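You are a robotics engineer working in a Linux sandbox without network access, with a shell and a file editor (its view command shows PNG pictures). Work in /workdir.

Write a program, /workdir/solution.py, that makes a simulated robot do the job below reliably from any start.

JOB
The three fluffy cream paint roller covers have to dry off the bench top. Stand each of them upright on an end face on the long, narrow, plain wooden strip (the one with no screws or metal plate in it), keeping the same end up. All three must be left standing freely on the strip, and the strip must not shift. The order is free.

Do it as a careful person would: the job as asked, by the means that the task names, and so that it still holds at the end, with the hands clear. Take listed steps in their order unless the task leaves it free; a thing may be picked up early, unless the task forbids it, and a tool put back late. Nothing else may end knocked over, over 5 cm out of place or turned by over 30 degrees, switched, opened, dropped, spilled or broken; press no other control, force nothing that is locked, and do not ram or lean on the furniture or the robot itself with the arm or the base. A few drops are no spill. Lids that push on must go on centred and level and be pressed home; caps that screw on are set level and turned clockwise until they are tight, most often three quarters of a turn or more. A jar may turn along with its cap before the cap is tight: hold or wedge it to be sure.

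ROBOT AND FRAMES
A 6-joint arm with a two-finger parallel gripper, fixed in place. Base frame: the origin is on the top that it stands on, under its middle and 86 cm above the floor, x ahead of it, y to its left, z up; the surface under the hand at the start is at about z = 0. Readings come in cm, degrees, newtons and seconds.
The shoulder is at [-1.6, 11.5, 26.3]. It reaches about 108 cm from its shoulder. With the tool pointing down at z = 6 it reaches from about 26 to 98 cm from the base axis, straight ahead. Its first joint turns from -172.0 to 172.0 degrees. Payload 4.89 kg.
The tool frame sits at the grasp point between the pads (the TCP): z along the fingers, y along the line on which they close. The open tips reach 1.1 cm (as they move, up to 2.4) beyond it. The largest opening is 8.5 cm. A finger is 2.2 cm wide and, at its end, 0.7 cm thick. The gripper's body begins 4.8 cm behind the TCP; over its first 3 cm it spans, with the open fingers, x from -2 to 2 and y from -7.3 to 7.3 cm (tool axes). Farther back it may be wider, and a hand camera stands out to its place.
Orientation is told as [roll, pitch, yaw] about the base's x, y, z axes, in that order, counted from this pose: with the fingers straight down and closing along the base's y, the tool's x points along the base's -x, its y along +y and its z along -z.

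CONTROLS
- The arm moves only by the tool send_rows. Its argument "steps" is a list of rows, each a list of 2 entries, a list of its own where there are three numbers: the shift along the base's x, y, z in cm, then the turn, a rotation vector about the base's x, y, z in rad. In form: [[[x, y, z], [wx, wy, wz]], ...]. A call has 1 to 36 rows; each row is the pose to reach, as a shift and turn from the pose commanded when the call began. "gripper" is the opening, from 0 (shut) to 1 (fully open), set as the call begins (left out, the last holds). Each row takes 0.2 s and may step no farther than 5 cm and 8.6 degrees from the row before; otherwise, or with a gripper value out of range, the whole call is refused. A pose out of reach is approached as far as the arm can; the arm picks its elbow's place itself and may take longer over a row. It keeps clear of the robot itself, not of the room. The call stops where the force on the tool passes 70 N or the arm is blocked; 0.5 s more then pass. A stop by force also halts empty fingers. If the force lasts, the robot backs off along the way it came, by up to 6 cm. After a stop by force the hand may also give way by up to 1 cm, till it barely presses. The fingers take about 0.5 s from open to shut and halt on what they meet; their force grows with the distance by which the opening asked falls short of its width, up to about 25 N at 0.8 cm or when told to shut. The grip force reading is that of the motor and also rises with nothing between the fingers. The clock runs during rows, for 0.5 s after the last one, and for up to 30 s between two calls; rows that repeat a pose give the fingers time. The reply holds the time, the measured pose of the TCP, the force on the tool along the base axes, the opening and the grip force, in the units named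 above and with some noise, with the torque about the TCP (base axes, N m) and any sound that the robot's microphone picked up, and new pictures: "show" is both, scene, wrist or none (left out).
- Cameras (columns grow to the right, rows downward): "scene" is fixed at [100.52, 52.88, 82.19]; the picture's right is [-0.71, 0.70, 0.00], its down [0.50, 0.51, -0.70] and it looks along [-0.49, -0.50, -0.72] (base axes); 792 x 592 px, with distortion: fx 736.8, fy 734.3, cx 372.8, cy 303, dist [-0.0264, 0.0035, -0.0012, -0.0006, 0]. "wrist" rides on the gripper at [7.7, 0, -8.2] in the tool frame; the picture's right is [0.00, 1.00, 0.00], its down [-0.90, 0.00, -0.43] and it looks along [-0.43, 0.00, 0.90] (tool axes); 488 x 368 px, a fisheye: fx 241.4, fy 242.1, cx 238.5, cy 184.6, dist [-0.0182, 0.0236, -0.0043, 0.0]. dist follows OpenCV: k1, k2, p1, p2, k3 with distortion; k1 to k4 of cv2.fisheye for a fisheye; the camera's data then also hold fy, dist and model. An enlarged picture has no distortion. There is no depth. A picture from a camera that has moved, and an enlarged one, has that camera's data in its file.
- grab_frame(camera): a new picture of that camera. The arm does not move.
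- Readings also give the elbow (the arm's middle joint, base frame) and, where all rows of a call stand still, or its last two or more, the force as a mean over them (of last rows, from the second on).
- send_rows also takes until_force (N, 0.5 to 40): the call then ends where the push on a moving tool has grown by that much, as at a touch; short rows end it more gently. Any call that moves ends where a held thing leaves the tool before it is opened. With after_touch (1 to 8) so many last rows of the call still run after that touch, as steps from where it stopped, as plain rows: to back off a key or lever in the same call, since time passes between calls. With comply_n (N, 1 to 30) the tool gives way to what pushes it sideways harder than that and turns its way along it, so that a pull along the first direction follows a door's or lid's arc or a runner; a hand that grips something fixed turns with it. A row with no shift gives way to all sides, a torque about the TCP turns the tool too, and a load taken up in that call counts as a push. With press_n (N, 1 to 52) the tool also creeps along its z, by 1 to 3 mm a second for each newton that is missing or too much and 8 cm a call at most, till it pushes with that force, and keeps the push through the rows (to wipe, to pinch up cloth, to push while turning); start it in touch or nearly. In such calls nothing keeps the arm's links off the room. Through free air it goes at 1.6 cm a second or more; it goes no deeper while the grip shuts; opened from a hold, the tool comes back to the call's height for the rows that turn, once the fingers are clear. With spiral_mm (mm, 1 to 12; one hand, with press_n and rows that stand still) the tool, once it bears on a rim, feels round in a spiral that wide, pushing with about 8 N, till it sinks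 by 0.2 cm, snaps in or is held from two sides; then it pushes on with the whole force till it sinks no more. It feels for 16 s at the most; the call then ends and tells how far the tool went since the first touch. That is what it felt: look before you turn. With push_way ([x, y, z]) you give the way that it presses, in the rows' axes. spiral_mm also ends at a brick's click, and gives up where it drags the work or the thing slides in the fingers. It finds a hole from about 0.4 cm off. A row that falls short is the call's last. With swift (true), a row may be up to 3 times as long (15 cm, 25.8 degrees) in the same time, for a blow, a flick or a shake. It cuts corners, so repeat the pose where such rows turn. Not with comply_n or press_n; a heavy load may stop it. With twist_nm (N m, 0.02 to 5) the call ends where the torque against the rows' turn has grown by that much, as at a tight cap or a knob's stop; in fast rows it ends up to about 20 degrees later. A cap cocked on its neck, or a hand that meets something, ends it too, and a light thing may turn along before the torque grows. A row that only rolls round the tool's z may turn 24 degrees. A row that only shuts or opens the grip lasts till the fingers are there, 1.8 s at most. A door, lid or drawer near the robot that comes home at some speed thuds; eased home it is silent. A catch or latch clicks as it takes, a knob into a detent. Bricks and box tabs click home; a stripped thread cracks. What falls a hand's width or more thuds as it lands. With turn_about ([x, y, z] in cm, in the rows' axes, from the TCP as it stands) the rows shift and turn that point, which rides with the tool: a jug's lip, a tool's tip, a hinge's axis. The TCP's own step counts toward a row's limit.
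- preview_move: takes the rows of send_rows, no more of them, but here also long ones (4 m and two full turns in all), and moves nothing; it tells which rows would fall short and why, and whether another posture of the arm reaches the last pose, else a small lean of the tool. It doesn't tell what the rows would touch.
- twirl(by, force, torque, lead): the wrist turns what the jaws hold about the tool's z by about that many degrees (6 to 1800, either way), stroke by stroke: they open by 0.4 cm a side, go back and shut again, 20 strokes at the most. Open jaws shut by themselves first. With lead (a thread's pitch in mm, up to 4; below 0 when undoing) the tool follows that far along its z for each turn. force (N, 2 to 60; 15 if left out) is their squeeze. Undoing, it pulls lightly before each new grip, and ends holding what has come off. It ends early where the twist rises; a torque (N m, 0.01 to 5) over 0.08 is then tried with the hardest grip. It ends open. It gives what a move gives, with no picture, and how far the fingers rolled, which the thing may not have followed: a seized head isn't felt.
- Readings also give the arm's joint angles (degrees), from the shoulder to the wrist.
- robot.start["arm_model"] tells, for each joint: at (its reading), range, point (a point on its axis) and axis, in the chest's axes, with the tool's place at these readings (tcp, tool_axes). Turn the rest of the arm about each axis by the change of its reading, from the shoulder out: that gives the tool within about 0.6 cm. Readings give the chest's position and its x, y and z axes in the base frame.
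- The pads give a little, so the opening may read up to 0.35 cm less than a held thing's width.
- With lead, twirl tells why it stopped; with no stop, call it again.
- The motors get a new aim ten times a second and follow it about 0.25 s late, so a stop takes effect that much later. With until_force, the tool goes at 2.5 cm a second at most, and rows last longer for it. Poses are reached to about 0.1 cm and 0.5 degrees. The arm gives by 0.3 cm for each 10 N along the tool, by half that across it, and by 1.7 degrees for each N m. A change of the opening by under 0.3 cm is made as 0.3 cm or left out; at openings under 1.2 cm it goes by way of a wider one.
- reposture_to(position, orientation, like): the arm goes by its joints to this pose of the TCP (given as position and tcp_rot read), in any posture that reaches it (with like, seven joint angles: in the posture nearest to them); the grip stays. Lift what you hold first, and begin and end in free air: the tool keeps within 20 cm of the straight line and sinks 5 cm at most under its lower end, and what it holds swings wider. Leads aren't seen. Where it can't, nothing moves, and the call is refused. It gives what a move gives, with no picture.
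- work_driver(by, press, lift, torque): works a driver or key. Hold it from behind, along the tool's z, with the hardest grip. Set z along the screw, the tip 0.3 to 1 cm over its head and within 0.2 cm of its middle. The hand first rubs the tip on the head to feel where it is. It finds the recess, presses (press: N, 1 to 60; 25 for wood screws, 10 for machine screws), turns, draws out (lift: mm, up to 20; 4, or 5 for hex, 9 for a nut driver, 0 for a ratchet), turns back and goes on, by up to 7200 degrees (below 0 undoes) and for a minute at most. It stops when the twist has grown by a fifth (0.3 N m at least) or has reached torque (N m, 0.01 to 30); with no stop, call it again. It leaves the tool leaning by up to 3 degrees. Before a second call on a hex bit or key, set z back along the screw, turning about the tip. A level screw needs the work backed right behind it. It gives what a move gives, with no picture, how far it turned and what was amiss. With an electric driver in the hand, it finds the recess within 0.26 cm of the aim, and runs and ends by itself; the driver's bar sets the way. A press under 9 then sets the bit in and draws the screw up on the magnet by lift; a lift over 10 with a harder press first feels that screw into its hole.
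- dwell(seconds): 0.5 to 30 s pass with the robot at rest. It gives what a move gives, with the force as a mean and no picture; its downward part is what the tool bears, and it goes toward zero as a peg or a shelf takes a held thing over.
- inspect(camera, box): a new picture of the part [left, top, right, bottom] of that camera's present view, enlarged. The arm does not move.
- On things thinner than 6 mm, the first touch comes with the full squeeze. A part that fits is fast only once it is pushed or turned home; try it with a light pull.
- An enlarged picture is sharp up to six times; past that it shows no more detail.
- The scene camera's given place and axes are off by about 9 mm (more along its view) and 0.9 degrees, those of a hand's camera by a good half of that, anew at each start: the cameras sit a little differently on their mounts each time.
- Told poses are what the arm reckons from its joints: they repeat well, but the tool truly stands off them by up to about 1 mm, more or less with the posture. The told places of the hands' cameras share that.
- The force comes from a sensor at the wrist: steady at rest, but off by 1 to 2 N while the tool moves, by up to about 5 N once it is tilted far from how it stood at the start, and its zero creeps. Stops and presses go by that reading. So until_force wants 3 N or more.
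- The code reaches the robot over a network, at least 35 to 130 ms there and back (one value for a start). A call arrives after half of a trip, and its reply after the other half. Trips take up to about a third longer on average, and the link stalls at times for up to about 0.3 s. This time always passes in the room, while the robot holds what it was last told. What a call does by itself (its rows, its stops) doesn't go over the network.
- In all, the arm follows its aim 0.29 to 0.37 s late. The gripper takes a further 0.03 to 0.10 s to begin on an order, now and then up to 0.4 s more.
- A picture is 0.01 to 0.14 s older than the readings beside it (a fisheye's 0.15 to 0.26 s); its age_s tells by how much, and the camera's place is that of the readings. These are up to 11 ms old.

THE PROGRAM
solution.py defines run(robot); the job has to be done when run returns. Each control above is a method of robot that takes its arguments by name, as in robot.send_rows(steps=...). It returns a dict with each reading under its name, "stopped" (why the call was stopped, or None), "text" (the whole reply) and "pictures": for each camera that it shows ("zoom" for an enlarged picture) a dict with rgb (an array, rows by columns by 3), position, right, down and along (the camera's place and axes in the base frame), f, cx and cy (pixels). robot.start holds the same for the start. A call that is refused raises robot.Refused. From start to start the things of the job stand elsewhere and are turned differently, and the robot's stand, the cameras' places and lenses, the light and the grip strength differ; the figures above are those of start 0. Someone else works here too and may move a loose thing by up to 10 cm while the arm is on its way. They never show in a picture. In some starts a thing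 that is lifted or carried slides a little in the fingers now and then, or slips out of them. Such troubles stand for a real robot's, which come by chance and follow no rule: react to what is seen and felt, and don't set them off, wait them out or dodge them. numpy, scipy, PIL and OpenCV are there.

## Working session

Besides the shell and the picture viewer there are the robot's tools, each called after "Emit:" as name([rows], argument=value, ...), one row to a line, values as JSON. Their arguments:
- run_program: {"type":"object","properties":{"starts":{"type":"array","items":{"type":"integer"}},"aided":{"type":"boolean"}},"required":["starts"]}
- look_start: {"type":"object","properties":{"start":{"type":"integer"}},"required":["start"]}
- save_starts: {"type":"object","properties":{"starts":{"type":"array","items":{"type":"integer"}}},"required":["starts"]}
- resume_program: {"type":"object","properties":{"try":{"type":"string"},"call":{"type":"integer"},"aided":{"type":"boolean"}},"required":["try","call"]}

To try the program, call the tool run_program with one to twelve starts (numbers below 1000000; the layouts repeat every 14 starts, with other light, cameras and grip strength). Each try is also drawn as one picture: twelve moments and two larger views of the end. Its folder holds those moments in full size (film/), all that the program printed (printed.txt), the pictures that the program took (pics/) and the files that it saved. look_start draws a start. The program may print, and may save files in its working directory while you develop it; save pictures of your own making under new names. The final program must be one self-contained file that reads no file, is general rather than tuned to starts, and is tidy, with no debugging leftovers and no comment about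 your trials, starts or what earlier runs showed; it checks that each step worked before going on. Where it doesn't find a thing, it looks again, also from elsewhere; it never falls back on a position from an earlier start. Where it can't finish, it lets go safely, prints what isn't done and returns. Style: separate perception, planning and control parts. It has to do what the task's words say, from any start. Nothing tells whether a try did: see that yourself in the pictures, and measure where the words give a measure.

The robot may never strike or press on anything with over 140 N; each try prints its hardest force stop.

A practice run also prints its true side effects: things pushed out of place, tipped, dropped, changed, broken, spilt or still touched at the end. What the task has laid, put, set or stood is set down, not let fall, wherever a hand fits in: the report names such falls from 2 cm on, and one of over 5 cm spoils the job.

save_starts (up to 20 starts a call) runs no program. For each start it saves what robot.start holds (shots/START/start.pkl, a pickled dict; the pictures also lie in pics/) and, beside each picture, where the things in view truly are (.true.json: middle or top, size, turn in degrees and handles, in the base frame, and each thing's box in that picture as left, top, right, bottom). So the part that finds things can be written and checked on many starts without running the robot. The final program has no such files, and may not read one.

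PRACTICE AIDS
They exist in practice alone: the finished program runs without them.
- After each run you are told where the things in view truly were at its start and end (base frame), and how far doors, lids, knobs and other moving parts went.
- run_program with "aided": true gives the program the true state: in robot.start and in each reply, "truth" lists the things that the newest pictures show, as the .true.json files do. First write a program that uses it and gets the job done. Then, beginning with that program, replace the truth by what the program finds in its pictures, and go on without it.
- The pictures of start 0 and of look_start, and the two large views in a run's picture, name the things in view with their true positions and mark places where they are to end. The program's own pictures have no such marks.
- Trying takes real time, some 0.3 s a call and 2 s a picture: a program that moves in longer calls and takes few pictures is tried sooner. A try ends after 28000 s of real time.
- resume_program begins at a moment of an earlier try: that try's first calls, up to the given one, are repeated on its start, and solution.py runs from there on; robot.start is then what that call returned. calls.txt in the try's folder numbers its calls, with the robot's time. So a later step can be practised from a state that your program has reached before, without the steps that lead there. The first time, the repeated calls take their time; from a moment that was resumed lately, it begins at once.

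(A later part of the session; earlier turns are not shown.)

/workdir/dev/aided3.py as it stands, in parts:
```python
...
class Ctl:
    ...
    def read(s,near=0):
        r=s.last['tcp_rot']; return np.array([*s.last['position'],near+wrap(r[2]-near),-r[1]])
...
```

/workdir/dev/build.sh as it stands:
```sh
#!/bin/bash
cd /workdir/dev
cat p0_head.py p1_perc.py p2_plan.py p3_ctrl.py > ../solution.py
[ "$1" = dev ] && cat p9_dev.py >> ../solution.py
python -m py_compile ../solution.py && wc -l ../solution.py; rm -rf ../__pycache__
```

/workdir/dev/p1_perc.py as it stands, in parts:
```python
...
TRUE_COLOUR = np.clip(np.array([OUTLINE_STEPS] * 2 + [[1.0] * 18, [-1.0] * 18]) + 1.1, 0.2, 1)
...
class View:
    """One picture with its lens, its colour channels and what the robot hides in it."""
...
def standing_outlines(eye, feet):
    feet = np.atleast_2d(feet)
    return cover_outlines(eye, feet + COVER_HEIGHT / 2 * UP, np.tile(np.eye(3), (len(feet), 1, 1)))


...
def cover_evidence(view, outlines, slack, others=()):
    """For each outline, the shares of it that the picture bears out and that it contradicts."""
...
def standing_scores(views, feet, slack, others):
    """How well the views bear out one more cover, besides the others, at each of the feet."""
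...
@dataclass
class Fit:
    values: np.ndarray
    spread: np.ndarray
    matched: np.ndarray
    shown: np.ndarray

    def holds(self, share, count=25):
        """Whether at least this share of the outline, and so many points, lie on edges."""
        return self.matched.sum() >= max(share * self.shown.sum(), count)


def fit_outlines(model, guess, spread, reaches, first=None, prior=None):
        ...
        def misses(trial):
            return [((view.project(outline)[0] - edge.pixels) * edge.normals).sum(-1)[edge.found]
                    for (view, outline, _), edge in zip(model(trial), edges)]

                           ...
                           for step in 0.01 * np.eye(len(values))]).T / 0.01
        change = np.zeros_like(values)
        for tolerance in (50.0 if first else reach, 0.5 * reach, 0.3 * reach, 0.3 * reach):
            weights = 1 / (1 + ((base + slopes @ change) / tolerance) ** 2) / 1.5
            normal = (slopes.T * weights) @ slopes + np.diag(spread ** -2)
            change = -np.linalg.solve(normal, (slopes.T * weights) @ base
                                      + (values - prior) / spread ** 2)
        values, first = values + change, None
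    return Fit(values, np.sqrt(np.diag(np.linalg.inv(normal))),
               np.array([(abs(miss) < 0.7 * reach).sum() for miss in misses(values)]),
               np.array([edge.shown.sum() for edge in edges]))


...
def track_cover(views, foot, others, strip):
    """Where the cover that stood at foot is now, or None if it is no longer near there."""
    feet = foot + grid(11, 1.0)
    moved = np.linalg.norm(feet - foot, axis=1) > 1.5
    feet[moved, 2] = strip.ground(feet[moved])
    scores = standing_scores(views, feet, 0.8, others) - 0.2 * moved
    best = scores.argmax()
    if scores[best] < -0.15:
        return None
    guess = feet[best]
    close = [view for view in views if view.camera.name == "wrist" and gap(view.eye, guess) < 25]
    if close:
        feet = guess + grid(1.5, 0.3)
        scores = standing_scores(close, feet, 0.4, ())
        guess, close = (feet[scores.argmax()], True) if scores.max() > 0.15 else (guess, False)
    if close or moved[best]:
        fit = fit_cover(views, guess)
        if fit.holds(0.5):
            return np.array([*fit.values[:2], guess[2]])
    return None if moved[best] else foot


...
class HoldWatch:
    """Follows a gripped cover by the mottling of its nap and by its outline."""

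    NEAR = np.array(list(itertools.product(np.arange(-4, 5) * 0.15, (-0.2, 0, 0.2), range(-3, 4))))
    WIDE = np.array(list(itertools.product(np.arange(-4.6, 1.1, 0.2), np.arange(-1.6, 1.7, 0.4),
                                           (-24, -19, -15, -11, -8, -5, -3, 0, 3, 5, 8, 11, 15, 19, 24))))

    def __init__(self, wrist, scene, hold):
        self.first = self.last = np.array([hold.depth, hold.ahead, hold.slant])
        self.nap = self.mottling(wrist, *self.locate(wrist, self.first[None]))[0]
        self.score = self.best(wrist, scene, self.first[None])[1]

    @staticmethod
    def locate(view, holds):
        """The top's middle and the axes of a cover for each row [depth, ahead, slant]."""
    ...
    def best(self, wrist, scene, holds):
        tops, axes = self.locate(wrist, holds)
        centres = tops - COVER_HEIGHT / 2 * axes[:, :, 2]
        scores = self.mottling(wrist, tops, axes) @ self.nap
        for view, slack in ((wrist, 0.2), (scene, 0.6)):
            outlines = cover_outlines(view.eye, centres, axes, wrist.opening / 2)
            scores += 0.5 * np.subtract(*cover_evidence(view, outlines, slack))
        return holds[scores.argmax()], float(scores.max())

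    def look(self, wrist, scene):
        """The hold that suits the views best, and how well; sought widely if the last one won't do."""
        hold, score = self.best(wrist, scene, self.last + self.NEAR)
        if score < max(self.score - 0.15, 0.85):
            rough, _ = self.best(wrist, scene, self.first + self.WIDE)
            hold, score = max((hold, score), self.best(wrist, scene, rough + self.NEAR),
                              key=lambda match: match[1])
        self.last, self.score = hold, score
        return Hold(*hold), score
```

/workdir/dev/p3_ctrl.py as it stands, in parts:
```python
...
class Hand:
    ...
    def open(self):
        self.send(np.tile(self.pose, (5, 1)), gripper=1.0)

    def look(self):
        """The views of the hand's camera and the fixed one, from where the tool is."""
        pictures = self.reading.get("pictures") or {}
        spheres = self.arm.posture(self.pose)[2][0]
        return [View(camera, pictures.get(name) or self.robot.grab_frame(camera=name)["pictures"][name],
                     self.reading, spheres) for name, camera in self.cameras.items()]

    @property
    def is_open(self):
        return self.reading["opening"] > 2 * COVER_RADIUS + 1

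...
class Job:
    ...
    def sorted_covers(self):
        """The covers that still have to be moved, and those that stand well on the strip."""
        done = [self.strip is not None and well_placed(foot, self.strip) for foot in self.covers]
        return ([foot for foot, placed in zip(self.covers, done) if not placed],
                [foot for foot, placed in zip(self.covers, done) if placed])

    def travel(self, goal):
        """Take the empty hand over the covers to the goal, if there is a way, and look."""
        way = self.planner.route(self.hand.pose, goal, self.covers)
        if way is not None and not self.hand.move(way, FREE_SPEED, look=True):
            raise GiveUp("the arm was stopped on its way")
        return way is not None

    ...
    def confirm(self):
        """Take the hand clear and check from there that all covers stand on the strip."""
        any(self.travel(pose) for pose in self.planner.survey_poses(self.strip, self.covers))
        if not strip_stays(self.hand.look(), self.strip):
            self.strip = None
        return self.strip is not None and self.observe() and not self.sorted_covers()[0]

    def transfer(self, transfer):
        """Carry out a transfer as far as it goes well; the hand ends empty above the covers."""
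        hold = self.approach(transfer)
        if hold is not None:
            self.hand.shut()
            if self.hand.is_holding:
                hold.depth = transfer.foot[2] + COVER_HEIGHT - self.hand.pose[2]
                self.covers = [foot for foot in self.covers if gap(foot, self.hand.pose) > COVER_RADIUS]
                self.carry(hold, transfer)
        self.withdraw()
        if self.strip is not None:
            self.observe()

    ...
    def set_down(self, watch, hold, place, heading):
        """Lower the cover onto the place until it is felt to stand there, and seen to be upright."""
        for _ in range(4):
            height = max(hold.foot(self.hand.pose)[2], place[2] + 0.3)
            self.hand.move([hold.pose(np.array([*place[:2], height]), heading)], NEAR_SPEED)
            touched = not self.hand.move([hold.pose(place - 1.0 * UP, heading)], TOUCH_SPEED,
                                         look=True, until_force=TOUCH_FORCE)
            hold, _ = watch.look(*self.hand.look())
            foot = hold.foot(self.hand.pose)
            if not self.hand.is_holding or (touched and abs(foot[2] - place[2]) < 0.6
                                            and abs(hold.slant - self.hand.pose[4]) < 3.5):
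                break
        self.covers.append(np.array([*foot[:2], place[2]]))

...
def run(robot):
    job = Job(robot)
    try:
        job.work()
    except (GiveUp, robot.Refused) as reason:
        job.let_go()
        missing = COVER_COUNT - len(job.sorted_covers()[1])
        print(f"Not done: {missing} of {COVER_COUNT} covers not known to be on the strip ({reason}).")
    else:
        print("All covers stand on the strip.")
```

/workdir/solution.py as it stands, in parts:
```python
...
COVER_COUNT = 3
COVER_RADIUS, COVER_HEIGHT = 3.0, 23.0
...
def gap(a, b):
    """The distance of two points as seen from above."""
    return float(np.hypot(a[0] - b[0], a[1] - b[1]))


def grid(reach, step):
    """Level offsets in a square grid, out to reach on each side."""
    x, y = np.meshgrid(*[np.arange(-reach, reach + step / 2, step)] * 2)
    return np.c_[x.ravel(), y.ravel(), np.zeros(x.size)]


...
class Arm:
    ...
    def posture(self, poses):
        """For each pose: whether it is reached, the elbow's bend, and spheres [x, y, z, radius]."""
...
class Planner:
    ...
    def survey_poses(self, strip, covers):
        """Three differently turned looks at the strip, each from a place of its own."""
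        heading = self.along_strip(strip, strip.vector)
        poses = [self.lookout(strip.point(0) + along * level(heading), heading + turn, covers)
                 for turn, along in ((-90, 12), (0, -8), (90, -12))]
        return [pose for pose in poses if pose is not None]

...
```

```bash
cd /workdir/dev && sed -n 135,190p p1_perc.py; cat p9_dev.py; cat summ.py; cat t_lat.py; awk 'length>100{print FILENAME": "FNR": "length}' p0_head.py p1_perc.py p2_plan.py p3_ctrl.py; python -m pyflakes ../solution.py 2>&1 | head; ls /workdir /workdir/runs
```

```text
    for end in (1, -1):
        face_seen = local[:, 2:] * end > 1
        angles.append(np.where(face_seen, facing + np.pi + (np.pi - half) * OUTLINE_STEPS,
                               facing + half * OUTLINE_STEPS))
        heights.append(flat + end)
    angles, heights = np.stack(angles, axis=1), np.stack(heights, axis=1)
    points = np.stack([np.cos(angles), np.sin(angles), heights], axis=-1) * scale
    return centres[:, None, None] + np.einsum("nij,npkj->npki", axes, points)


def standing_outlines(eye, feet):
    feet = np.atleast_2d(feet)
    return cover_outlines(eye, feet + COVER_HEIGHT / 2 * UP, np.tile(np.eye(3), (len(feet), 1, 1)))


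def strip_outline(strip):
    """The rim of the strip's top face: two long sides and two ends."""
    ones = np.ones_like(OUTLINE_STEPS)
    along = np.array([OUTLINE_STEPS, OUTLINE_STEPS, ones, -ones]) * STRIP_LENGTH / 2
    across = np.array([ones, -ones, 0.8 * OUTLINE_STEPS, 0.8 * OUTLINE_STEPS]) * STRIP_WIDTH / 2
    return strip.point(along, across)


def cover_evidence(view, outlines, slack, others=()):
    """For each outline, the shares of it that the picture bears out and that it contradicts."""
    pixels, normals, visible = view.trace(outlines)
    visible &= ~view.in_line(outlines, others)
    reach = slack * view.picture["f"] / np.linalg.norm(outlines - view.eye, axis=-1, keepdims=True)
    inside = view.sample(view.cream, pixels - np.maximum(reach, 2) * normals)
    outside = view.sample(view.cream, pixels + np.maximum(reach, 2) * normals)
    return (np.mean(visible * inside * (1 - outside), axis=(-1, -2)),
            np.mean(visible * TRUE_COLOUR * np.clip(1 - 2 * inside, 0, 1), axis=(-1, -2)))


def standing_scores(views, feet, slack, others):
    """How well the views bear out one more cover, besides the others, at each of the feet."""
    scores = sum(np.subtract(*cover_evidence(view, standing_outlines(view.eye, feet), slack, others))
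                 for view in views)
    for other in others:
        scores[np.hypot(*(feet - other)[:, :2].T) < LEAST_GAP] = -np.inf
    return scores


@dataclass
class Edges:
    """Edge points found along an outline. Shown marks where one ought to have been found."""
    pixels: np.ndarray
    normals: np.ndarray
    found: np.ndarray
    shown: np.ndarray


def find_edges(view, outline, reach, is_strip):
    """Look for the thing's edge within reach pixels of each point of the outline."""
    pixels, normals, shown = view.trace(outline)
    offsets = np.arange(-reach - 2.5, reach + 2.6, 0.5)


# ---- development only
import pickle as _pickle, traceback as _tb, sys as _sys
_run = run
_LOG = []; _TR = []
def _say(*a):
    _TR.append(' '.join(np.array2string(x, precision=2, suppress_small=True) if isinstance(x, np.ndarray) else '%.2f' % x if isinstance(x, float) else str(x) for x in a))
class _Proxy:
    def __init__(s, robot): s.r = robot; s.start = robot.start; s.Refused = robot.Refused; _LOG.append(('start', dict(robot.start)))
    def __getattr__(s, name):
        def call(**kw):
            r = getattr(s.r, name)(**kw)
            tag = '/'.join(f.name for f in _tb.extract_stack() if f.name in ('find_strip', 'survey', 'find_covers', 'confirm', 'approach', 'carry', 'set_down', 'withdraw', 'shut', 'open', 'look', 'let_go'))
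            _LOG.append((tag, dict(r)))
            tr = [(*t['centre'], t['tilt']) for t in (r.get('truth') or []) if t['name'] == 'roller cover']
            _say(len(_LOG) - 1, tag, name if name != 'send_rows' else '', r.get('t'), r.get('position'), r.get('tcp_rot'), r.get('opening'), 'Fz', (r.get('wrist_force') or [0, 0, 0])[2], (r.get('stopped') or '')[:60], 'THUD' if 'thud' in r['text'] else '', str(tr).replace(' ', '') if tr else '')
            return r
        return call
def _wrap(owner, name, after):
    get = owner.get if isinstance(owner, dict) else lambda n: getattr(owner, n)
    f = get(name)
    def g(*a, **k):
        r = f(*a, **k); after(r, *a); return r
    owner.__setitem__(name, g) if isinstance(owner, dict) else setattr(owner, name, g)
_wrap(HoldWatch, 'look', lambda r, w, v, sc: _say('    hold %.2f %.2f %.0f score %.2f' % (r[0].depth, r[0].ahead, r[0].slant, r[1]), 'foot', r[0].foot(_JOB[0].hand.pose), 'stays', strip_stays([v, sc], _JOB[0].strip)))
_wrap(Job, 'observe', lambda r, j: _say('    observe', r, j.strip is not None, *j.covers))
_wrap(Job, 'survey', lambda r, j, *a: (_say('    survey', r, j.strip and j.strip.vector, *j.covers), _LOG.append(('cal', {'text': '', 'cal': {n: (c.error, c.bench) for n, c in j.hand.cameras.items()}, 'strip': j.strip and j.strip.vector}))))
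_JOB = []
_wrap(Job, '__init__', lambda r, j, *a: _JOB.append(j))
def run(robot):
    try: _run(_Proxy(robot))
    except Exception: _TR.append(_tb.format_exc()); print(_tb.format_exc()[-600:])
    finally:
        open('trace.txt', 'w').write('\n'.join(_TR)); _pickle.dump(_LOG, open('log.pkl', 'wb'))
        print('calls', len(_LOG), 'grips', sum(t.endswith('shut') and bool(r.get('pictures')) for t, r in _LOG), 'surveys', sum(t == 'cal' for t, _ in _LOG))
import sys,glob,re
for d in sorted(glob.glob('/workdir/runs/'+sys.argv[1]+'_start*'),key=lambda d:int(d.split('start')[-1])):
    T=open(d+'/trace.txt').read().split('\n')
    out=[];cur=[]
    for l in T:
        m=re.match(r'\s+hold (\S+) (\S+) (\S+) score (\S+)',l)
        if m: cur.append([float(x) for x in m.groups()]+[l.endswith('True')])
        elif 'withdraw' in l and cur:
            out.append('d %.1f>%.1f sl %d..%d sc %.2f n%d%s'%(cur[0][0],min(c[0] for c in cur),min(c[2] for c in cur),max(c[2] for c in cur),min(c[3] for c in cur),len(cur),'' if all(c[4] for c in cur) else ' STRIP?%d'%sum(not c[4] for c in cur))); cur=[]
    print(d.split('_')[-1],' | '.join(out),'obsF',sum('observe False' in l for l in T),'surv',sum('    survey' in l for l in T),'stops',[l.split()[0] for l in T if 'stopped' in l and 'set_down' not in l],'THUD' if any('THUD' in l for l in T) else '', 'findcov' if any('find_covers' in l for l in T) else '')
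from harness import *
S=load('p0_head.py')
for pre in sys.argv[1:]:
    out=[]
    for d in sorted(glob.glob('../runs/%s_start*'%pre)):
        L=pickle.load(open(d+'/log.pkl','rb'))
        for i,(t,r) in enumerate(L):
            if t.endswith('carry') and L[i-1][0] in('grip','shut'):
                for j in range(i,i+3):
                    r=L[j][1]; cov=[c for c in truth(r)[0] if S.gap(c,r['position'])<3]
                    if cov: out.append((cov[0]-r['position'])@S.level(r['tcp_rot'][2]+90)); break
    print(pre,np.round(out,1),np.std(out))
p1_perc.py: 171: 101
p1_perc.py: 423: 106
p1_perc.py: 457: 103
p3_ctrl.py: 69: 104
p3_ctrl.py: 200: 104
p3_ctrl.py: 252: 101
p3_ctrl.py: 287: 102
python3.13: No module named pyflakes
/workdir:
dev
m_a.png
m_b.png
m_c.png
ov.py
pics
runs
shots
solution.py
start0

/workdir/runs:
002_start0
002_start8
003_start8
004_start1
004_start10
004_start11
004_start12
004_start13
004_start2
004_start20
004_start3
004_start4
004_start5
004_start7
004_start9
005_start12
006_start1
006_start12
006_start14
006_start15
006_start16
006_start17
006_start18
006_start5
007_start14
007_start17
008_start1
008_start11
008_start12
008_start15
008_start19
008_start2
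008_start3
008_start5
008_start6
008_start7
008_start8
008_start9
009_start19
009_start3
009_start5
009_start6
009_start8
009_start9
010_start5
011_start21
011_start24
011_start25
011_start27
011_start30
011_start32
012_start40
012_start41
012_start42
012_start43
012_start44
012_start45
012_start46
012_start47
012_start48
012_start49
012_start50
012_start51
```

```bash
cd /workdir/dev && cp p1_perc.py p1_perc.bak && cp p3_ctrl.py p3_ctrl.bak && python - <<'EOF'
import re
def sub(path, old, new):
    s = open(path).read()
    assert s.count(old) == 1, (path, old, s.count(old))
    open(path, 'w').write(s.replace(old, new))

sub('p1_perc.py', '''    scores = sum(np.subtract(*cover_evidence(view, standing_outlines(view.eye, feet), slack, others))
                 for view in views)
''', '''    scores = sum(cover_evidence(view, standing_outlines(view.eye, feet), slack, others)
                 for view in views)
''')
sub('p1_perc.py', '''    """For each outline, the shares of it that the picture bears out and that it contradicts."""''',
 '''    """For each outline, the share that the picture bears out less the share it contradicts."""''')
sub('p1_perc.py', '''    return (np.mean(visible * inside * (1 - outside), axis=(-1, -2)),
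            np.mean(visible * TRUE_COLOUR * np.clip(1 - 2 * inside, 0, 1), axis=(-1, -2)))
''', '''    evidence = inside * (1 - outside) - TRUE_COLOUR * np.clip(1 - 2 * inside, 0, 1)
    return np.mean(visible * evidence, axis=(-1, -2))
''')
sub('p1_perc.py', '''0.5 * np.subtract(*cover_evidence(view, outlines, slack))''', '''0.5 * cover_evidence(view, outlines, slack)''')
sub('p1_perc.py', '''    guess = feet[best]
    close = [view for view in views if view.camera.name == "wrist" and gap(view.eye, guess) < 25]
    if close:
        feet = guess + grid(1.5, 0.3)
        scores = standing_scores(close, feet, 0.4, ())
        guess, close = (feet[scores.argmax()], True) if scores.max() > 0.15 else (guess, False)
    if close or moved[best]:
''', '''    guess, seen_closely = feet[best], False
    close = [view for view in views if view.camera.name == "wrist" and gap(view.eye, guess) < 25]
    if close:
        feet = guess + grid(1.5, 0.3)
        scores = standing_scores(close, feet, 0.4, ())
        if scores.max() > 0.15:
            guess, seen_closely = feet[scores.argmax()], True
    if seen_closely or moved[best]:
''')
sub('p1_perc.py', '''    NEAR = np.array(list(itertools.product(np.arange(-4, 5) * 0.15, (-0.2, 0, 0.2), range(-3, 4))))
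    WIDE = np.array(list(itertools.product(np.arange(-4.6, 1.1, 0.2), np.arange(-1.6, 1.7, 0.4),
                                           (-24, -19, -15, -11, -8, -5, -3, 0, 3, 5, 8, 11, 15, 19, 24))))
''', '''    # Changes of [depth, ahead, slant] that are tried.
    NEAR = np.array(list(itertools.product(np.arange(-4, 5) * 0.15, (-0.2, 0, 0.2), range(-3, 4))))
    WIDE = np.array(list(itertools.product(
        np.arange(-4.6, 1.1, 0.2), np.arange(-1.6, 1.7, 0.4),
        (-24, -19, -15, -11, -8, -5, -3, 0, 3, 5, 8, 11, 15, 19, 24))))
''')
sub('p1_perc.py', '''"""The hold that suits the views best, and how well; sought widely if the last one won't do."""''',
 '''"""The hold that suits the views best, and how well; sought widely after a slip."""''')

sub('p3_ctrl.py', '''        pictures = self.reading.get("pictures") or {}
        spheres = self.arm.posture(self.pose)[2][0]
        return [View(camera, pictures.get(name) or self.robot.grab_frame(camera=name)["pictures"][name],
                     self.reading, spheres) for name, camera in self.cameras.items()]
''', '''        pictures = self.reading.get("pictures") or {}
        spheres = self.arm.posture(self.pose)[2][0]
        views = []
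        for name, camera in self.cameras.items():
            picture = pictures.get(name) or self.robot.grab_frame(camera=name)["pictures"][name]
            views.append(View(camera, picture, self.reading, spheres))
        return views
''')
sub('p3_ctrl.py', '''        any(self.travel(pose) for pose in self.planner.survey_poses(self.strip, self.covers))
''', '''        for pose in self.planner.survey_poses(self.strip, self.covers):
            if self.travel(pose):
                break
''')
sub('p3_ctrl.py', '''                self.covers = [foot for foot in self.covers if gap(foot, self.hand.pose) > COVER_RADIUS]
''', '''                self.covers = [foot for foot in self.covers
                               if gap(foot, self.hand.pose) > COVER_RADIUS]
''')
sub('p3_ctrl.py', '''"""Lower the cover onto the place until it is felt to stand there, and seen to be upright."""''',
 '''"""Lower the cover onto the place until it is felt to stand and seen to be upright."""''')
sub('p3_ctrl.py', '''        missing = COVER_COUNT - len(job.sorted_covers()[1])
        print(f"Not done: {missing} of {COVER_COUNT} covers not known to be on the strip ({reason}).")
''', '''        placed = len(job.sorted_covers()[1])
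        print(f"Not done: {reason}. Last seen on the strip: {placed} of {COVER_COUNT} covers.")
''')
EOF
grep -n cover_evidence p1_perc.py p3_ctrl.py; ./build.sh; awk 'length>100{print FILENAME": "FNR": "length}' ../solution.py
python - <<'EOF'
import ast,re
src=open('/workdir/solution.py').read()
t=ast.parse(src)
names=set()
for n in ast.walk(t):
    if isinstance(n,(ast.FunctionDef,ast.ClassDef)): names.add(n.name)
    elif isinstance(n,ast.Name) and isinstance(n.ctx,ast.Store): names.add(n.id)
    elif isinstance(n,ast.Attribute) and isinstance(n.ctx,ast.Store): names.add(n.attr)
    elif isinstance(n,(ast.Import,ast.ImportFrom)):
        for a in n.names: names.add(a.asname or a.name)
    elif isinstance(n,ast.AnnAssign): names.add(n.target.id)
for n in sorted(names):
    if len(re.findall(r'\b'+re.escape(n)+r'\b',src))<2: print('unused',n)
print([l for l in src.split('\n') if re.search(r'truth|open\(|pickle|trial|\brun[s]? \d|start \d',l)])
print(re.findall(r'\.spread\b.*',src))
EOF
```

```text
p1_perc.py:158:def cover_evidence(view, outlines, slack, others=()):
p1_perc.py:171:    scores = sum(cover_evidence(view, standing_outlines(view.eye, feet), slack, others)
p1_perc.py:456:            scores += 0.5 * cover_evidence(view, outlines, slack)
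1137 ../solution.py
unused run
['        def misses(trial):', '                    for (view, outline, _), edge in zip(model(trial), edges)]', '    def open(self):', '    def is_open(self):', '            self.hand.open()']
[]
```

```bash
cd /workdir/dev && python - <<'EOF'
def sub(path, old, new):
    s = open(path).read()
    assert s.count(old) == 1, (path, old, s.count(old))
    open(path, 'w').write(s.replace(old, new))
sub('p1_perc.py', '''class Fit:
    values: np.ndarray
    spread: np.ndarray
''', '''class Fit:
    """Fitted values and, for each outline, how many points lie on edges and how many are shown."""
    values: np.ndarray
''')
sub('p1_perc.py', '''    return Fit(values, np.sqrt(np.diag(np.linalg.inv(normal))),
               np.array([(abs(miss) < 0.7 * reach).sum() for miss in misses(values)]),
''', '''    return Fit(values, np.array([(abs(miss) < 0.7 * reach).sum() for miss in misses(values)]),
''')
EOF
./build.sh; awk 'length>100{print FILENAME": "FNR": "length}' ../solution.py; tail -15 ../solution.py; md5sum ../solution.py
```

```text
1136 ../solution.py
            lower = self.hand.pose - [0, 0, CARRY_HEIGHT + 1, 0, 0]
            self.hand.move([lower], TOUCH_SPEED, until_force=TOUCH_FORCE)
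        self.withdraw()


def run(robot):
    job = Job(robot)
    try:
        job.work()
    except (GiveUp, robot.Refused) as reason:
        job.let_go()
        placed = len(job.sorted_covers()[1])
        print(f"Not done: {reason}. Last seen on the strip: {placed} of {COVER_COUNT} covers.")
    else:
        print("All covers stand on the strip.")
86ce54cf4362057cb32d9e2e17e7ac19  ../solution.py
```

Emit:
run_program(starts=[1001,1002,1003,1004,1005,1006,1007,1008,1009,1010,1011,1012], aided=false)

```text
start 1001: the program ran to its end; ended at 155 s after 58 calls; force stops 0; side effects: none; picture: runs/013_start1001/film.png
truly, at the start (base frame, cm): roller cover middle [64.4, -4.6, 11.5], turned -33.0 degrees; filler strip middle [60.0, 5.9, 1.0], turned 0.0 degrees; roller cover middle [54.1, -4.6, 11.5], turned -144.0 degrees; roller cover middle [108.5, -5.8, 11.5], turned -73.0 degrees; wall cleat first screw middle [47.0, 22.9, 5.4], slid to 0.0 (shut 0.0, open 1.6); wall cleat second screw middle [56.0, 22.9, 5.4], slid to 0.0 (shut 0.0, open 1.6); pilot drill middle [46.1, 57.3, 14.7], turned 75.0 degrees; old blocking second screw middle [32.0, 20.9, 3.9], slid to 1.65 (shut 0.0, open 1.6); wall cleat middle [56.0, 22.9, 1.9], turned 0.0 degrees; wall cleat third screw middle [65.0, 22.9, 5.4], slid to 0.0 (shut 0.0, open 1.6); old blocking middle [27.0, 20.9, 1.9], turned 0.0 degrees; screw gun direction switch middle [64.4, 55.1, 17.6], slid to -0.4 (shut -0.4, open 0.4); screw gun middle [64.1, 55.3, 14.7], turned 80.0 degrees; old blocking first screw middle [22.0, 20.9, 3.9], slid to 1.65 (shut 0.0, open 1.6); screw gun trigger middle [64.5, 58.0, 16.1], slid to -0.0 (shut 0.0, open 0.8); pilot drill chuck middle [48.5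, 66.4, 20.8], turned to 0.0 degrees (shut 0.0, open 360.0)
truly, at the end (base frame, cm): roller cover middle [65.6, 5.8, 13.5], turned 1.0 degrees; filler strip middle [60.0, 5.9, 1.0], turned 0.0 degrees; roller cover middle [51.8, 5.8, 13.5], turned -137.0 degrees; roller cover middle [83.5, 5.9, 13.5], turned -69.0 degrees; wall cleat third screw middle [65.0, 22.9, 5.4], slid to 0.0 (shut 0.0, open 1.6)
truly, parts that move: wall cleat first screw slides from 0 (shut) to 16 (open) mm: 0 at the start, 0 to 0 on the way, 0 at the end; wall cleat second screw slides from 0 (shut) to 16 (open) mm: 0 at the start, 0 to 0 on the way, 0 at the end; old blocking second screw slides from 0 (shut) to 16 (open) mm: 16.5 at the start, 16.5 to 16.5 on the way, 16.5 at the end; wall cleat third screw slides from 0 (shut) to 16 (open) mm: 0 at the start, 0 to 0 on the way, 0 at the end; screw gun direction switch slides from -4 (shut) to 4 (open) mm: -4 at the start, -4 to -4 on the way, -4 at the end; old blocking first screw slides from 0 (shut) to 16 (open) mm: 16.5 at the start, 16.5 to 16.5 on the way, 16.5 at the end; screw gun trigger slides from 0 (shut) to 8 (open) mm: -0 at the start, -0 to -0 on the way, -0 at the end; pilot drill chuck turns from 0 (shut) to 360 (open) degrees: 0 at the start, 0 to 0 on the way, 0 at the end
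All covers stand on the strip.

start 1002: the program ran to its end; ended at 156 s after 59 calls; force stops 0; side effects: none; picture: runs/013_start1002/film.png
truly, at the start (base frame, cm): roller cover middle [53.4, -4.0, 11.5], turned 92.0 degrees; filler strip middle [60.0, 6.4, 1.0], turned 0.0 degrees; roller cover middle [69.8, -5.1, 11.5], turned -6.0 degrees; roller cover middle [110.6, -8.1, 11.5], turned -74.0 degrees; wall cleat third screw middle [65.0, 23.4, 5.4], slid to 0.0 (shut 0.0, open 1.6); wall cleat second screw middle [56.0, 23.4, 5.4], slid to 0.0 (shut 0.0, open 1.6); wall cleat first screw middle [47.0, 23.4, 5.4], slid to 0.0 (shut 0.0, open 1.6); wall cleat middle [56.0, 23.4, 1.9], turned 0.0 degrees
truly, at the end (base frame, cm): roller cover middle [53.6, 6.3, 13.5], turned 98.0 degrees; filler strip middle [60.0, 6.4, 1.0], turned 0.0 degrees; roller cover middle [69.8, 6.3, 13.5], turned 0.0 degrees; roller cover middle [83.8, 6.3, 13.5], turned -71.0 degrees; wall cleat third screw middle [65.0, 23.4, 5.4], slid to 0.0 (shut 0.0, open 1.6)
truly, parts that move: wall cleat third screw slides from 0 (shut) to 16 (open) mm: 0 at the start, 0 to 0 on the way, 0 at the end; wall cleat second screw slides from 0 (shut) to 16 (open) mm: 0 at the start, 0 to 0 on the way, 0 at the end; wall cleat first screw slides from 0 (shut) to 16 (open) mm: 0 at the start, 0 to 0 on the way, 0 at the end; old blocking second screw slides from 0 (shut) to 16 (open) mm: 16.5 at the start, 16.5 to 16.5 on the way, 16.5 at the end; old blocking first screw slides from 0 (shut) to 16 (open) mm: 16.5 at the start, 16.5 to 16.5 on the way, 16.5 at the end; laser level switch turns from -25 (shut) to 25 (open) degrees: -25 at the start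, -25 to -25 on the way, -25 at the end; moisture meter measure button slides from 0 (shut) to 4 (open) mm: -0 at the start, -0 to -0 on the way, -0 at the end
All covers stand on the strip.

start 1003: the program ran to its end; ended at 174 s after 64 calls; force stops 0; side effects: none; picture: runs/013_start1003/film.png
truly, at the start (base frame, cm): roller cover middle [110.1, 0.3, 11.5], turned -67.0 degrees; filler strip middle [80.0, -13.1, 1.0], turned 180.0 degrees; roller cover middle [79.8, 6.1, 11.5], turned 58.0 degrees; roller cover middle [37.0, 10.0, 11.5], turned -106.0 degrees
truly, at the end (base frame, cm): roller cover middle [103.4, -13.1, 13.5], turned -82.0 degrees; filler strip middle [80.0, -13.1, 1.0], turned 180.0 degrees; roller cover middle [79.9, -13.0, 13.5], turned 54.0 degrees; roller cover middle [55.9, -13.0, 13.5], turned -125.0 degrees; wall cleat second screw middle [84.0, -30.1, 5.4], slid to 0.0 (shut 0.0, open 1.6); wall cleat third screw middle [75.0, -30.1, 5.4], slid to 0.0 (shut 0.0, open 1.6); wall cleat first screw middle [93.0, -30.1, 5.4], slid to 0.0 (shut 0.0, open 1.6); wall cleat middle [84.0, -30.1, 1.9], turned 180.0 degrees; screw gun direction switch middle [75.6, -55.1, 17.6], slid to -0.4 (shut -0.4, open 0.4); screw gun middle [75.9, -55.3, 14.7], turned -100.0 degrees
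truly, parts that move: wall cleat second screw slides from 0 (shut) to 16 (open) mm: 0 at the start, 0 to 0 on the way, 0 at the end; wall cleat third screw slides from 0 (shut) to 16 (open) mm: 0 at the start, 0 to 0 on the way, 0 at the end; wall cleat first screw slides from 0 (shut) to 16 (open) mm: 0 at the start, 0 to 0 on the way, 0 at the end; screw gun direction switch slides from -4 (shut) to 4 (open) mm: -4 at the start, -4 to -4 on the way, -4 at the end; old blocking second screw slides from 0 (shut) to 16 (open) mm: 16.5 at the start, 16.5 to 16.5 on the way, 16.5 at the end; old blocking first screw slides from 0 (shut) to 16 (open) mm: 16.5 at the start, 16.5 to 16.5 on the way, 16.5 at the end; moisture meter measure button slides from 0 (shut) to 4 (open) mm: -0 at the start, -0 to -0 on the way, -0 at the end; laser level switch turns from -25 (shut) to 25 (open) degrees: -25 at the start, -25 to -25 on the way, -25 at the end
All covers stand on the strip.

start 1004: the program ran to its end; ended at 147 s after 54 calls; force stops 0; side effects: none; picture: runs/013_start1004/film.png
truly, at the start (base frame, cm): roller cover middle [92.2, -3.6, 11.5], turned 145.0 degrees; filler strip middle [56.3, -10.0, 1.0], turned 180.0 degrees; roller cover middle [52.1, -1.3, 11.5], turned 6.0 degrees; roller cover middle [37.0, 5.6, 11.5], turned -34.0 degrees
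truly, at the end (base frame, cm): roller cover middle [79.8, -9.8, 13.5], turned 147.0 degrees; filler strip middle [56.3, -10.0, 1.0], turned -180.0 degrees; roller cover middle [52.3, -9.9, 13.5], turned 8.0 degrees; roller cover middle [36.1, -10.0, 13.5], turned -44.0 degrees; wall cleat first screw middle [69.3, -27.0, 5.4], slid to 0.0 (shut 0.0, open 1.6); wall cleat second screw middle [60.3, -27.0, 5.4], slid to 0.0 (shut 0.0, open 1.6); wall cleat third screw middle [51.3, -27.0, 5.4], slid to 0.0 (shut 0.0, open 1.6); wall cleat middle [60.3, -27.0, 1.9], turned 180.0 degrees; old blocking second screw middle [84.3, -25.0, 3.9], slid to 1.65 (shut 0.0, open 1.6); old blocking middle [89.3, -25.0, 1.9], turned 180.0 degrees
truly, parts that move: wall cleat first screw slides from 0 (shut) to 16 (open) mm: 0 at the start, 0 to 0 on the way, 0 at the end; wall cleat second screw slides from 0 (shut) to 16 (open) mm: 0 at the start, 0 to 0 on the way, 0 at the end; wall cleat third screw slides from 0 (shut) to 16 (open) mm: 0 at the start, 0 to 0 on the way, 0 at the end; old blocking second screw slides from 0 (shut) to 16 (open) mm: 16.5 at the start, 16.5 to 16.5 on the way, 16.5 at the end; pilot drill direction switch slides from -4 (shut) to 4 (open) mm: -4 at the start, -4 to -4 on the way, -4 at the end; old blocking first screw slides from 0 (shut) to 16 (open) mm: 16.5 at the start, 16.5 to 16.5 on the way, 16.5 at the end; moisture meter measure button slides from 0 (shut) to 4 (open) mm: -0 at the start, -0 to -0 on the way, -0 at the end
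All covers stand on the strip.

start 1005: the program ran to its end; ended at 184 s after 66 calls; force stops 0; side effects: none; picture: runs/013_start1005/film.png
truly, at the start (base frame, cm): roller cover middle [18.7, -25.4, 11.5], turned -101.0 degrees; filler strip middle [49.4, -28.4, 1.0], turned -45.0 degrees; roller cover middle [46.4, -51.1, 11.5], turned -148.0 degrees; roller cover middle [64.0, -77.4, 11.5], turned 120.0 degrees
truly, at the end (base frame, cm): roller cover middle [32.3, -11.6, 13.5], turned -82.0 degrees; filler strip middle [49.4, -28.4, 1.0], turned -45.0 degrees; roller cover middle [56.5, -35.4, 13.5], turned -141.0 degrees; roller cover middle [66.1, -44.7, 13.5], turned 128.0 degrees; wall cleat third screw middle [64.9, -19.9, 5.4], slid to 0.0 (shut 0.0, open 1.6)
truly, parts that move: wall cleat third screw slides from 0 (shut) to 16 (open) mm: 0 at the start, 0 to 0 on the way, 0 at the end; wall cleat second screw slides from 0 (shut) to 16 (open) mm: 0 at the start, 0 to 0 on the way, 0 at the end; wall cleat first screw slides from 0 (shut) to 16 (open) mm: 0 at the start, 0 to 0 on the way, 0 at the end; old blocking second screw slides from 0 (shut) to 16 (open) mm: 16.5 at the start, 16.5 to 16.5 on the way, 16.5 at the end; old blocking first screw slides from 0 (shut) to 16 (open) mm: 16.5 at the start, 16.5 to 16.5 on the way, 16.5 at the end; laser level switch turns from -25 (shut) to 25 (open) degrees: -25 at the start, -25 to -25 on the way, -25 at the end; moisture meter measure button slides from 0 (shut) to 4 (open) mm: -0 at the start, -0 to -0 on the way, -0 at the end; screw gun direction switch slides from -4 (shut) to 4 (open) mm: -4 at the start, -4 to -4 on the way, -4 at the end
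All covers stand on the strip.

start 1006: the program ran to its end; ended at 174 s after 62 calls; force stops 0; side effects: none; picture: runs/013_start1006/film.png
truly, at the start (base frame, cm): 
truly, at the end (base frame, cm): roller cover middle [95.6, -9.8, 13.5], turned -50.0 degrees; filler strip middle [71.9, -9.8, 1.0], turned 179.0 degrees; roller cover middle [83.7, -10.0, 13.5], turned -72.0 degrees; roller cover middle [47.8, -9.2, 13.5], turned 89.0 degrees; wall cleat middle [70.5, -27.0, 1.9], turned 180.0 degrees; old blocking middle [99.5, -25.0, 1.9], turned 180.0 degrees
truly, parts that move: wall cleat third screw slides from 0 (shut) to 16 (open) mm: 0 at the start, 0 to 0 on the way, 0 at the end; wall cleat second screw slides from 0 (shut) to 16 (open) mm: 0 at the start, 0 to 0 on the way, 0 at the end; old blocking first screw slides from 0 (shut) to 16 (open) mm: 16.5 at the start, 16.5 to 16.5 on the way, 16.5 at the end; old blocking second screw slides from 0 (shut) to 16 (open) mm: 16.5 at the start, 16.5 to 16.5 on the way, 16.5 at the end; wall cleat first screw slides from 0 (shut) to 16 (open) mm: 0 at the start, 0 to 0 on the way, 0 at the end; laser level switch turns from -25 (shut) to 25 (open) degrees: -25 at the start, -25 to -25 on the way, -25 at the end
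All covers stand on the strip.

start 1007: the program ran to its end; ended at 159 s after 58 calls; force stops 0; side effects: none; picture: runs/013_start1007/film.png
truly, at the start (base frame, cm): roller cover middle [60.0, -5.6, 11.5], turned 43.0 degrees; filler strip middle [64.5, 10.0, 1.0], turned 0.0 degrees; roller cover middle [50.9, -1.2, 11.5], turned -78.0 degrees; roller cover middle [80.2, -9.2, 11.5], turned 157.0 degrees; wall cleat first screw middle [51.5, 27.0, 5.4], slid to 0.0 (shut 0.0, open 1.6); old blocking second screw middle [36.5, 25.0, 3.9], slid to 1.65 (shut 0.0, open 1.6); old blocking middle [31.5, 25.0, 1.9], turned 0.0 degrees; old blocking first screw middle [26.5, 25.0, 3.9], slid to 1.65 (shut 0.0, open 1.6); wall cleat second screw middle [60.5, 27.0, 5.4], slid to 0.0 (shut 0.0, open 1.6); wall cleat middle [60.5, 27.0, 1.9], turned 0.0 degrees; wall cleat third screw middle [69.5, 27.0, 5.4], slid to 0.0 (shut 0.0, open 1.6); pilot drill direction switch middle [46.4, 57.1, 17.6], slid to -0.4 (shut -0.4, open 0.4); pilot drill middle [46.1, 57.3, 14.7], turned 75.0 degrees
truly, at the end (base frame, cm): roller cover middle [64.4, 10.0, 13.5], turned 36.0 degrees; filler strip middle [64.5, 10.0, 1.0], turned 0.0 degrees; roller cover middle [50.4, 10.0, 13.5], turned -75.0 degrees; roller cover middle [80.1, 10.0, 13.5], turned 162.0 degrees; wall cleat third screw middle [69.5, 27.0, 5.4], slid to 0.0 (shut 0.0, open 1.6)
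truly, parts that move: wall cleat first screw slides from 0 (shut) to 16 (open) mm: 0 at the start, 0 to 0 on the way, 0 at the end; old blocking second screw slides from 0 (shut) to 16 (open) mm: 16.5 at the start, 16.5 to 16.5 on the way, 16.5 at the end; old blocking first screw slides from 0 (shut) to 16 (open) mm: 16.5 at the start, 16.5 to 16.5 on the way, 16.5 at the end; wall cleat second screw slides from 0 (shut) to 16 (open) mm: 0 at the start, 0 to 0 on the way, 0 at the end; wall cleat third screw slides from 0 (shut) to 16 (open) mm: 0 at the start, 0 to 0 on the way, 0 at the end; pilot drill direction switch slides from -4 (shut) to 4 (open) mm: -4 at the start, -4 to -4 on the way, -4 at the end; moisture meter measure button slides from 0 (shut) to 4 (open) mm: -0 at the start, -0 to -0 on the way, -0 at the end
All covers stand on the strip.

start 1008: the program ran to its end; ended at 151 s after 56 calls; force stops 0; side effects: none; picture: runs/013_start1008/film.png
truly, at the start (base frame, cm): roller cover middle [55.3, -7.6, 11.5], turned -77.0 degrees; filler strip middle [54.2, 8.1, 1.0], turned 180.0 degrees; roller cover middle [69.0, -5.0, 11.5], turned -108.0 degrees; roller cover middle [90.8, 4.2, 11.5], turned -143.0 degrees; wall cleat second screw middle [51.5, 27.0, 5.4], slid to 0.0 (shut 0.0, open 1.6); wall cleat third screw middle [60.5, 27.0, 5.4], slid to 0.0 (shut 0.0, open 1.6); wall cleat first screw middle [42.5, 27.0, 5.4], slid to 0.0 (shut 0.0, open 1.6); wall cleat middle [51.5, 27.0, 1.9], turned 0.0 degrees; screw gun direction switch middle [64.4, 55.1, 17.6], slid to -0.4 (shut -0.4, open 0.4); screw gun middle [64.1, 55.3, 14.7], turned 80.0 degrees; pilot drill direction switch middle [46.4,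 57.1, 17.6], slid to -0.4 (shut -0.4, open 0.4); pilot drill middle [46.1, 57.3, 14.7], turned 75.0 degrees; drawer front middle [78.5, 25.0, 1.0], turned 0.0 degrees; old blocking second screw middle [27.5, 25.0, 3.9], slid to 1.65 (shut 0.0, open 1.6); screw gun chuck middle [65.7, 64.5, 20.8], turned to 0.0 degrees (shut 0.0, open 360.0); screw gun battery middle [64.0, 55.0, 2.8], turned 80.0 degrees
truly, at the end (base frame, cm): roller cover middle [54.3, 8.0, 13.5], turned -69.0 degrees; filler strip middle [54.2, 8.1, 1.0], turned 180.0 degrees; roller cover middle [66.1, 8.0, 13.5], turned -104.0 degrees; roller cover middle [78.0, 8.1, 13.5], turned -147.0 degrees; wall cleat third screw middle [60.5, 27.0, 5.4], slid to 0.0 (shut 0.0, open 1.6)
truly, parts that move: wall cleat second screw slides from 0 (shut) to 16 (open) mm: 0 at the start, 0 to 0 on the way, 0 at the end; wall cleat third screw slides from 0 (shut) to 16 (open) mm: 0 at the start, 0 to 0 on the way, 0 at the end; wall cleat first screw slides from 0 (shut) to 16 (open) mm: 0 at the start, 0 to 0 on the way, 0 at the end; screw gun direction switch slides from -4 (shut) to 4 (open) mm: -4 at the start, -4 to -4 on the way, -4 at the end; pilot drill direction switch slides from -4 (shut) to 4 (open) mm: -4 at the start, -4 to -4 on the way, -4 at the end; old blocking second screw slides from 0 (shut) to 16 (open) mm: 16.5 at the start, 16.5 to 16.5 on the way, 16.5 at the end; screw gun chuck turns from 0 (shut) to 360 (open) degrees: 0 at the start, 0 to 0 on the way, 0 at the end; moisture meter measure button slides from 0 (shut) to 4 (open) mm: -0 at the start, -0 to -0 on the way, -0 at the end
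All covers stand on the strip.

start 1009: the program ran to its end; ended at 177 s after 67 calls; force stops 1, the hardest at 70 N; side effects: none; picture: runs/013_start1009/film.png
truly, at the start (base frame, cm): roller cover middle [44.1, -7.8, 11.5], turned -12.0 degrees; filler strip middle [56.1, 4.8, 1.0], turned 175.0 degrees; roller cover middle [66.7, -6.4, 11.5], turned 177.0 degrees; roller cover middle [99.9, 3.9, 11.5], turned -93.0 degrees
truly, at the end (base frame, cm): roller cover middle [46.1, 5.8, 13.5], turned -5.0 degrees; filler strip middle [56.1, 4.8, 1.0], turned 175.0 degrees; roller cover middle [68.0, 3.5, 13.5], turned 178.0 degrees; roller cover middle [79.8, 2.4, 13.5], turned -107.0 degrees; wall cleat third screw middle [65.0, 22.3, 5.4], slid to 0.0 (shut 0.0, open 1.6); wall cleat second screw middle [56.0, 22.3, 5.4], slid to 0.0 (shut 0.0, open 1.6)
truly, parts that move: wall cleat third screw slides from 0 (shut) to 16 (open) mm: 0 at the start, 0 to 0 on the way, 0 at the end; wall cleat second screw slides from 0 (shut) to 16 (open) mm: 0 at the start, 0 to 0 on the way, 0 at the end; wall cleat first screw slides from 0 (shut) to 16 (open) mm: 0 at the start, 0 to 0 on the way, 0 at the end; old blocking second screw slides from 0 (shut) to 16 (open) mm: 16.5 at the start, 16.5 to 16.5 on the way, 16.5 at the end; old blocking first screw slides from 0 (shut) to 16 (open) mm: 16.5 at the start, 16.5 to 16.5 on the way, 16.5 at the end
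All covers stand on the strip.

start 1010: the program ran to its end; ended at 187 s after 72 calls; force stops 0; side effects: none; picture: runs/013_start1010/film.png
truly, at the start (base frame, cm): roller cover middle [50.3, -6.9, 11.5], turned -23.0 degrees; filler strip middle [57.8, 9.2, 1.0], turned 2.0 degrees; roller cover middle [76.7, -7.3, 11.5], turned -169.0 degrees; roller cover middle [92.2, -8.2, 11.5], turned 45.0 degrees; wall cleat second screw middle [55.8, 27.0, 5.4], slid to 0.0 (shut 0.0, open 1.6); wall cleat first screw middle [46.8, 27.0, 5.4], slid to 0.0 (shut 0.0, open 1.6); wall cleat third screw middle [64.8, 27.0, 5.4], slid to 0.0 (shut 0.0, open 1.6); wall cleat middle [55.8, 27.0, 1.9], turned 0.0 degrees
truly, at the end (base frame, cm): roller cover middle [49.3, 9.1, 13.5], turned -15.0 degrees; filler strip middle [57.8, 9.2, 1.0], turned 2.0 degrees; roller cover middle [69.6, 9.7, 13.5], turned -171.0 degrees; roller cover middle [81.5, 9.9, 13.5], turned 83.0 degrees; wall cleat third screw middle [64.8, 27.0, 5.4], slid to 0.0 (shut 0.0, open 1.6)
truly, parts that move: wall cleat second screw slides from 0 (shut) to 16 (open) mm: 0 at the start, 0 to 0 on the way, 0 at the end; wall cleat first screw slides from 0 (shut) to 16 (open) mm: 0 at the start, 0 to 0 on the way, 0 at the end; wall cleat third screw slides from 0 (shut) to 16 (open) mm: 0 at the start, 0 to 0 on the way, 0 at the end; old blocking second screw slides from 0 (shut) to 16 (open) mm: 16.5 at the start, 16.5 to 16.5 on the way, 16.5 at the end; old blocking first screw slides from 0 (shut) to 16 (open) mm: 16.5 at the start, 16.5 to 16.5 on the way, 16.5 at the end
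All covers stand on the strip.

start 1011: the program ran to its end; ended at 192 s after 69 calls; force stops 0; side effects: none; picture: runs/013_start1011/film.png
truly, at the start (base frame, cm): roller cover middle [104.5, -8.4, 11.5], turned -13.0 degrees; filler strip middle [65.4, -10.0, 1.0], turned 180.0 degrees; roller cover middle [50.3, 6.9, 11.5], turned 173.0 degrees; roller cover middle [31.8, 6.7, 11.5], turned 26.0 degrees
truly, at the end (base frame, cm): roller cover middle [88.9, -10.0, 13.5], turned -9.0 degrees; filler strip middle [65.4, -10.0, 1.0], turned 180.0 degrees; roller cover middle [53.3, -9.9, 13.5], turned 171.0 degrees; roller cover middle [41.4, -9.9, 13.5], turned 9.0 degrees; wall cleat first screw middle [78.4, -27.0, 5.4], slid to 0.0 (shut 0.0, open 1.6); wall cleat second screw middle [69.4, -27.0, 5.4], slid to 0.0 (shut 0.0, open 1.6); wall cleat third screw middle [60.4, -27.0, 5.4], slid to 0.0 (shut 0.0, open 1.6); wall cleat middle [69.4, -27.0, 1.9], turned 180.0 degrees; old blocking second screw middle [93.4, -25.0, 3.9], slid to 1.65 (shut 0.0, open 1.6); old blocking middle [98.4, -25.0, 1.9], turned 180.0 degrees
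truly, parts that move: wall cleat first screw slides from 0 (shut) to 16 (open) mm: 0 at the start, 0 to 0 on the way, 0 at the end; wall cleat second screw slides from 0 (shut) to 16 (open) mm: 0 at the start, 0 to 0 on the way, 0 at the end; old blocking second screw slides from 0 (shut) to 16 (open) mm: 16.5 at the start, 16.5 to 16.5 on the way, 16.5 at the end; wall cleat third screw slides from 0 (shut) to 16 (open) mm: 0 at the start, 0 to 0 on the way, 0 at the end; old blocking first screw slides from 0 (shut) to 16 (open) mm: 16.5 at the start, 16.5 to 16.5 on the way, 16.5 at the end; moisture meter measure button slides from 0 (shut) to 4 (open) mm: -0 at the start, -0 to -0 on the way, -0 at the end
All covers stand on the strip.

start 1012: the program ran to its end; ended at 153 s after 58 calls; force stops 0; side effects: none; picture: runs/013_start1012/film.png
truly, at the start (base frame, cm): roller cover middle [37.0, -8.8, 11.5], turned 89.0 degrees; filler strip middle [52.0, 10.0, 1.0], turned 0.0 degrees; roller cover middle [56.8, -2.1, 11.5], turned -76.0 degrees; roller cover middle [76.5, -8.6, 11.5], turned 82.0 degrees
truly, at the end (base frame, cm): roller cover middle [36.0, 9.8, 13.5], turned 107.0 degrees; filler strip middle [52.0, 10.0, 1.0], turned 0.0 degrees; roller cover middle [56.0, 9.9, 13.5], turned -72.0 degrees; roller cover middle [75.3, 10.1, 13.5], turned 90.0 degrees; wall cleat third screw middle [57.0, 27.0, 5.4], slid to 0.0 (shut 0.0, open 1.6)
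truly, parts that move: wall cleat third screw slides from 0 (shut) to 16 (open) mm: 0 at the start, 0 to 0 on the way, 0 at the end; wall cleat second screw slides from 0 (shut) to 16 (open) mm: 0 at the start, 0 to 0 on the way, 0 at the end; wall cleat first screw slides from 0 (shut) to 16 (open) mm: 0 at the start, 0 to 0 on the way, 0 at the end; old blocking second screw slides from 0 (shut) to 16 (open) mm: 16.5 at the start, 16.5 to 16.5 on the way, 16.5 at the end; old blocking first screw slides from 0 (shut) to 16 (open) mm: 16.5 at the start, 16.5 to 16.5 on the way, 16.5 at the end
All covers stand on the strip.
```

```bash
cd /workdir/runs; ls 013_start1009 013_start1009/film; cut -c1-260 013_start1009/calls.txt | head -80; cat 013_start1009/printed.txt
```

```text
013_start1009:
calls.txt
film
film.png
pics
printed.txt
solution.py

013_start1009/film:
00_0s.png
01_29s.png
02_47s.png
03_71s.png
04_83s.png
05_105s.png
06_116s.png
07_132s.png
08_151s.png
09_159s.png
10_167s.png
11_177s.png
1 2.1 s send_rows
2 8.8 s send_rows
3 13.3 s send_rows
4 18.1 s send_rows
5 26.1 s send_rows
6 29.4 s send_rows
7 33.7 s send_rows
8 36.0 s send_rows
9 37.9 s send_rows
10 40.0 s send_rows
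11 42.2 s send_rows
12 44.4 s send_rows
13 47.2 s send_rows
14 49.9 s send_rows
15 51.3 s send_rows
16 53.5 s send_rows
17 56.8 s send_rows
18 59.4 s send_rows
19 62.5 s send_rows
20 66.8 s send_rows
21 69.0 s send_rows
22 70.9 s send_rows
23 73.0 s send_rows
24 75.0 s send_rows
25 76.9 s send_rows
26 78.7 s send_rows
27 80.7 s send_rows
28 82.8 s send_rows
29 85.0 s send_rows
30 86.3 s send_rows
31 88.5 s send_rows
32 91.1 s send_rows
33 94.5 s send_rows
34 97.7 s send_rows
35 101.0 s send_rows
36 105.2 s send_rows
37 107.5 s send_rows
38 109.4 s send_rows
39 111.5 s send_rows
40 113.7 s send_rows
41 115.7 s send_rows
42 117.7 s send_rows
43 119.6 s send_rows
44 121.8 s send_rows
45 123.6 s send_rows
46 125.0 s send_rows
47 127.1 s send_rows
48 128.9 s send_rows
49 132.3 s send_rows
50 136.2 s send_rows
51 139.4 s send_rows
52 143.6 s send_rows
53 144.9 s send_rows
54 146.8 s send_rows
55 148.9 s send_rows
56 151.0 s send_rows
57 153.2 s send_rows
58 155.3 s send_rows
59 157.2 s send_rows
60 159.2 s send_rows
61 161.4 s send_rows
62 163.2 s send_rows
63 164.6 s send_rows
64 166.7 s send_rows
65 168.5 s send_rows
66 172.0 s send_rows
67 177.0 s send_rows
All covers stand on the strip.
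```

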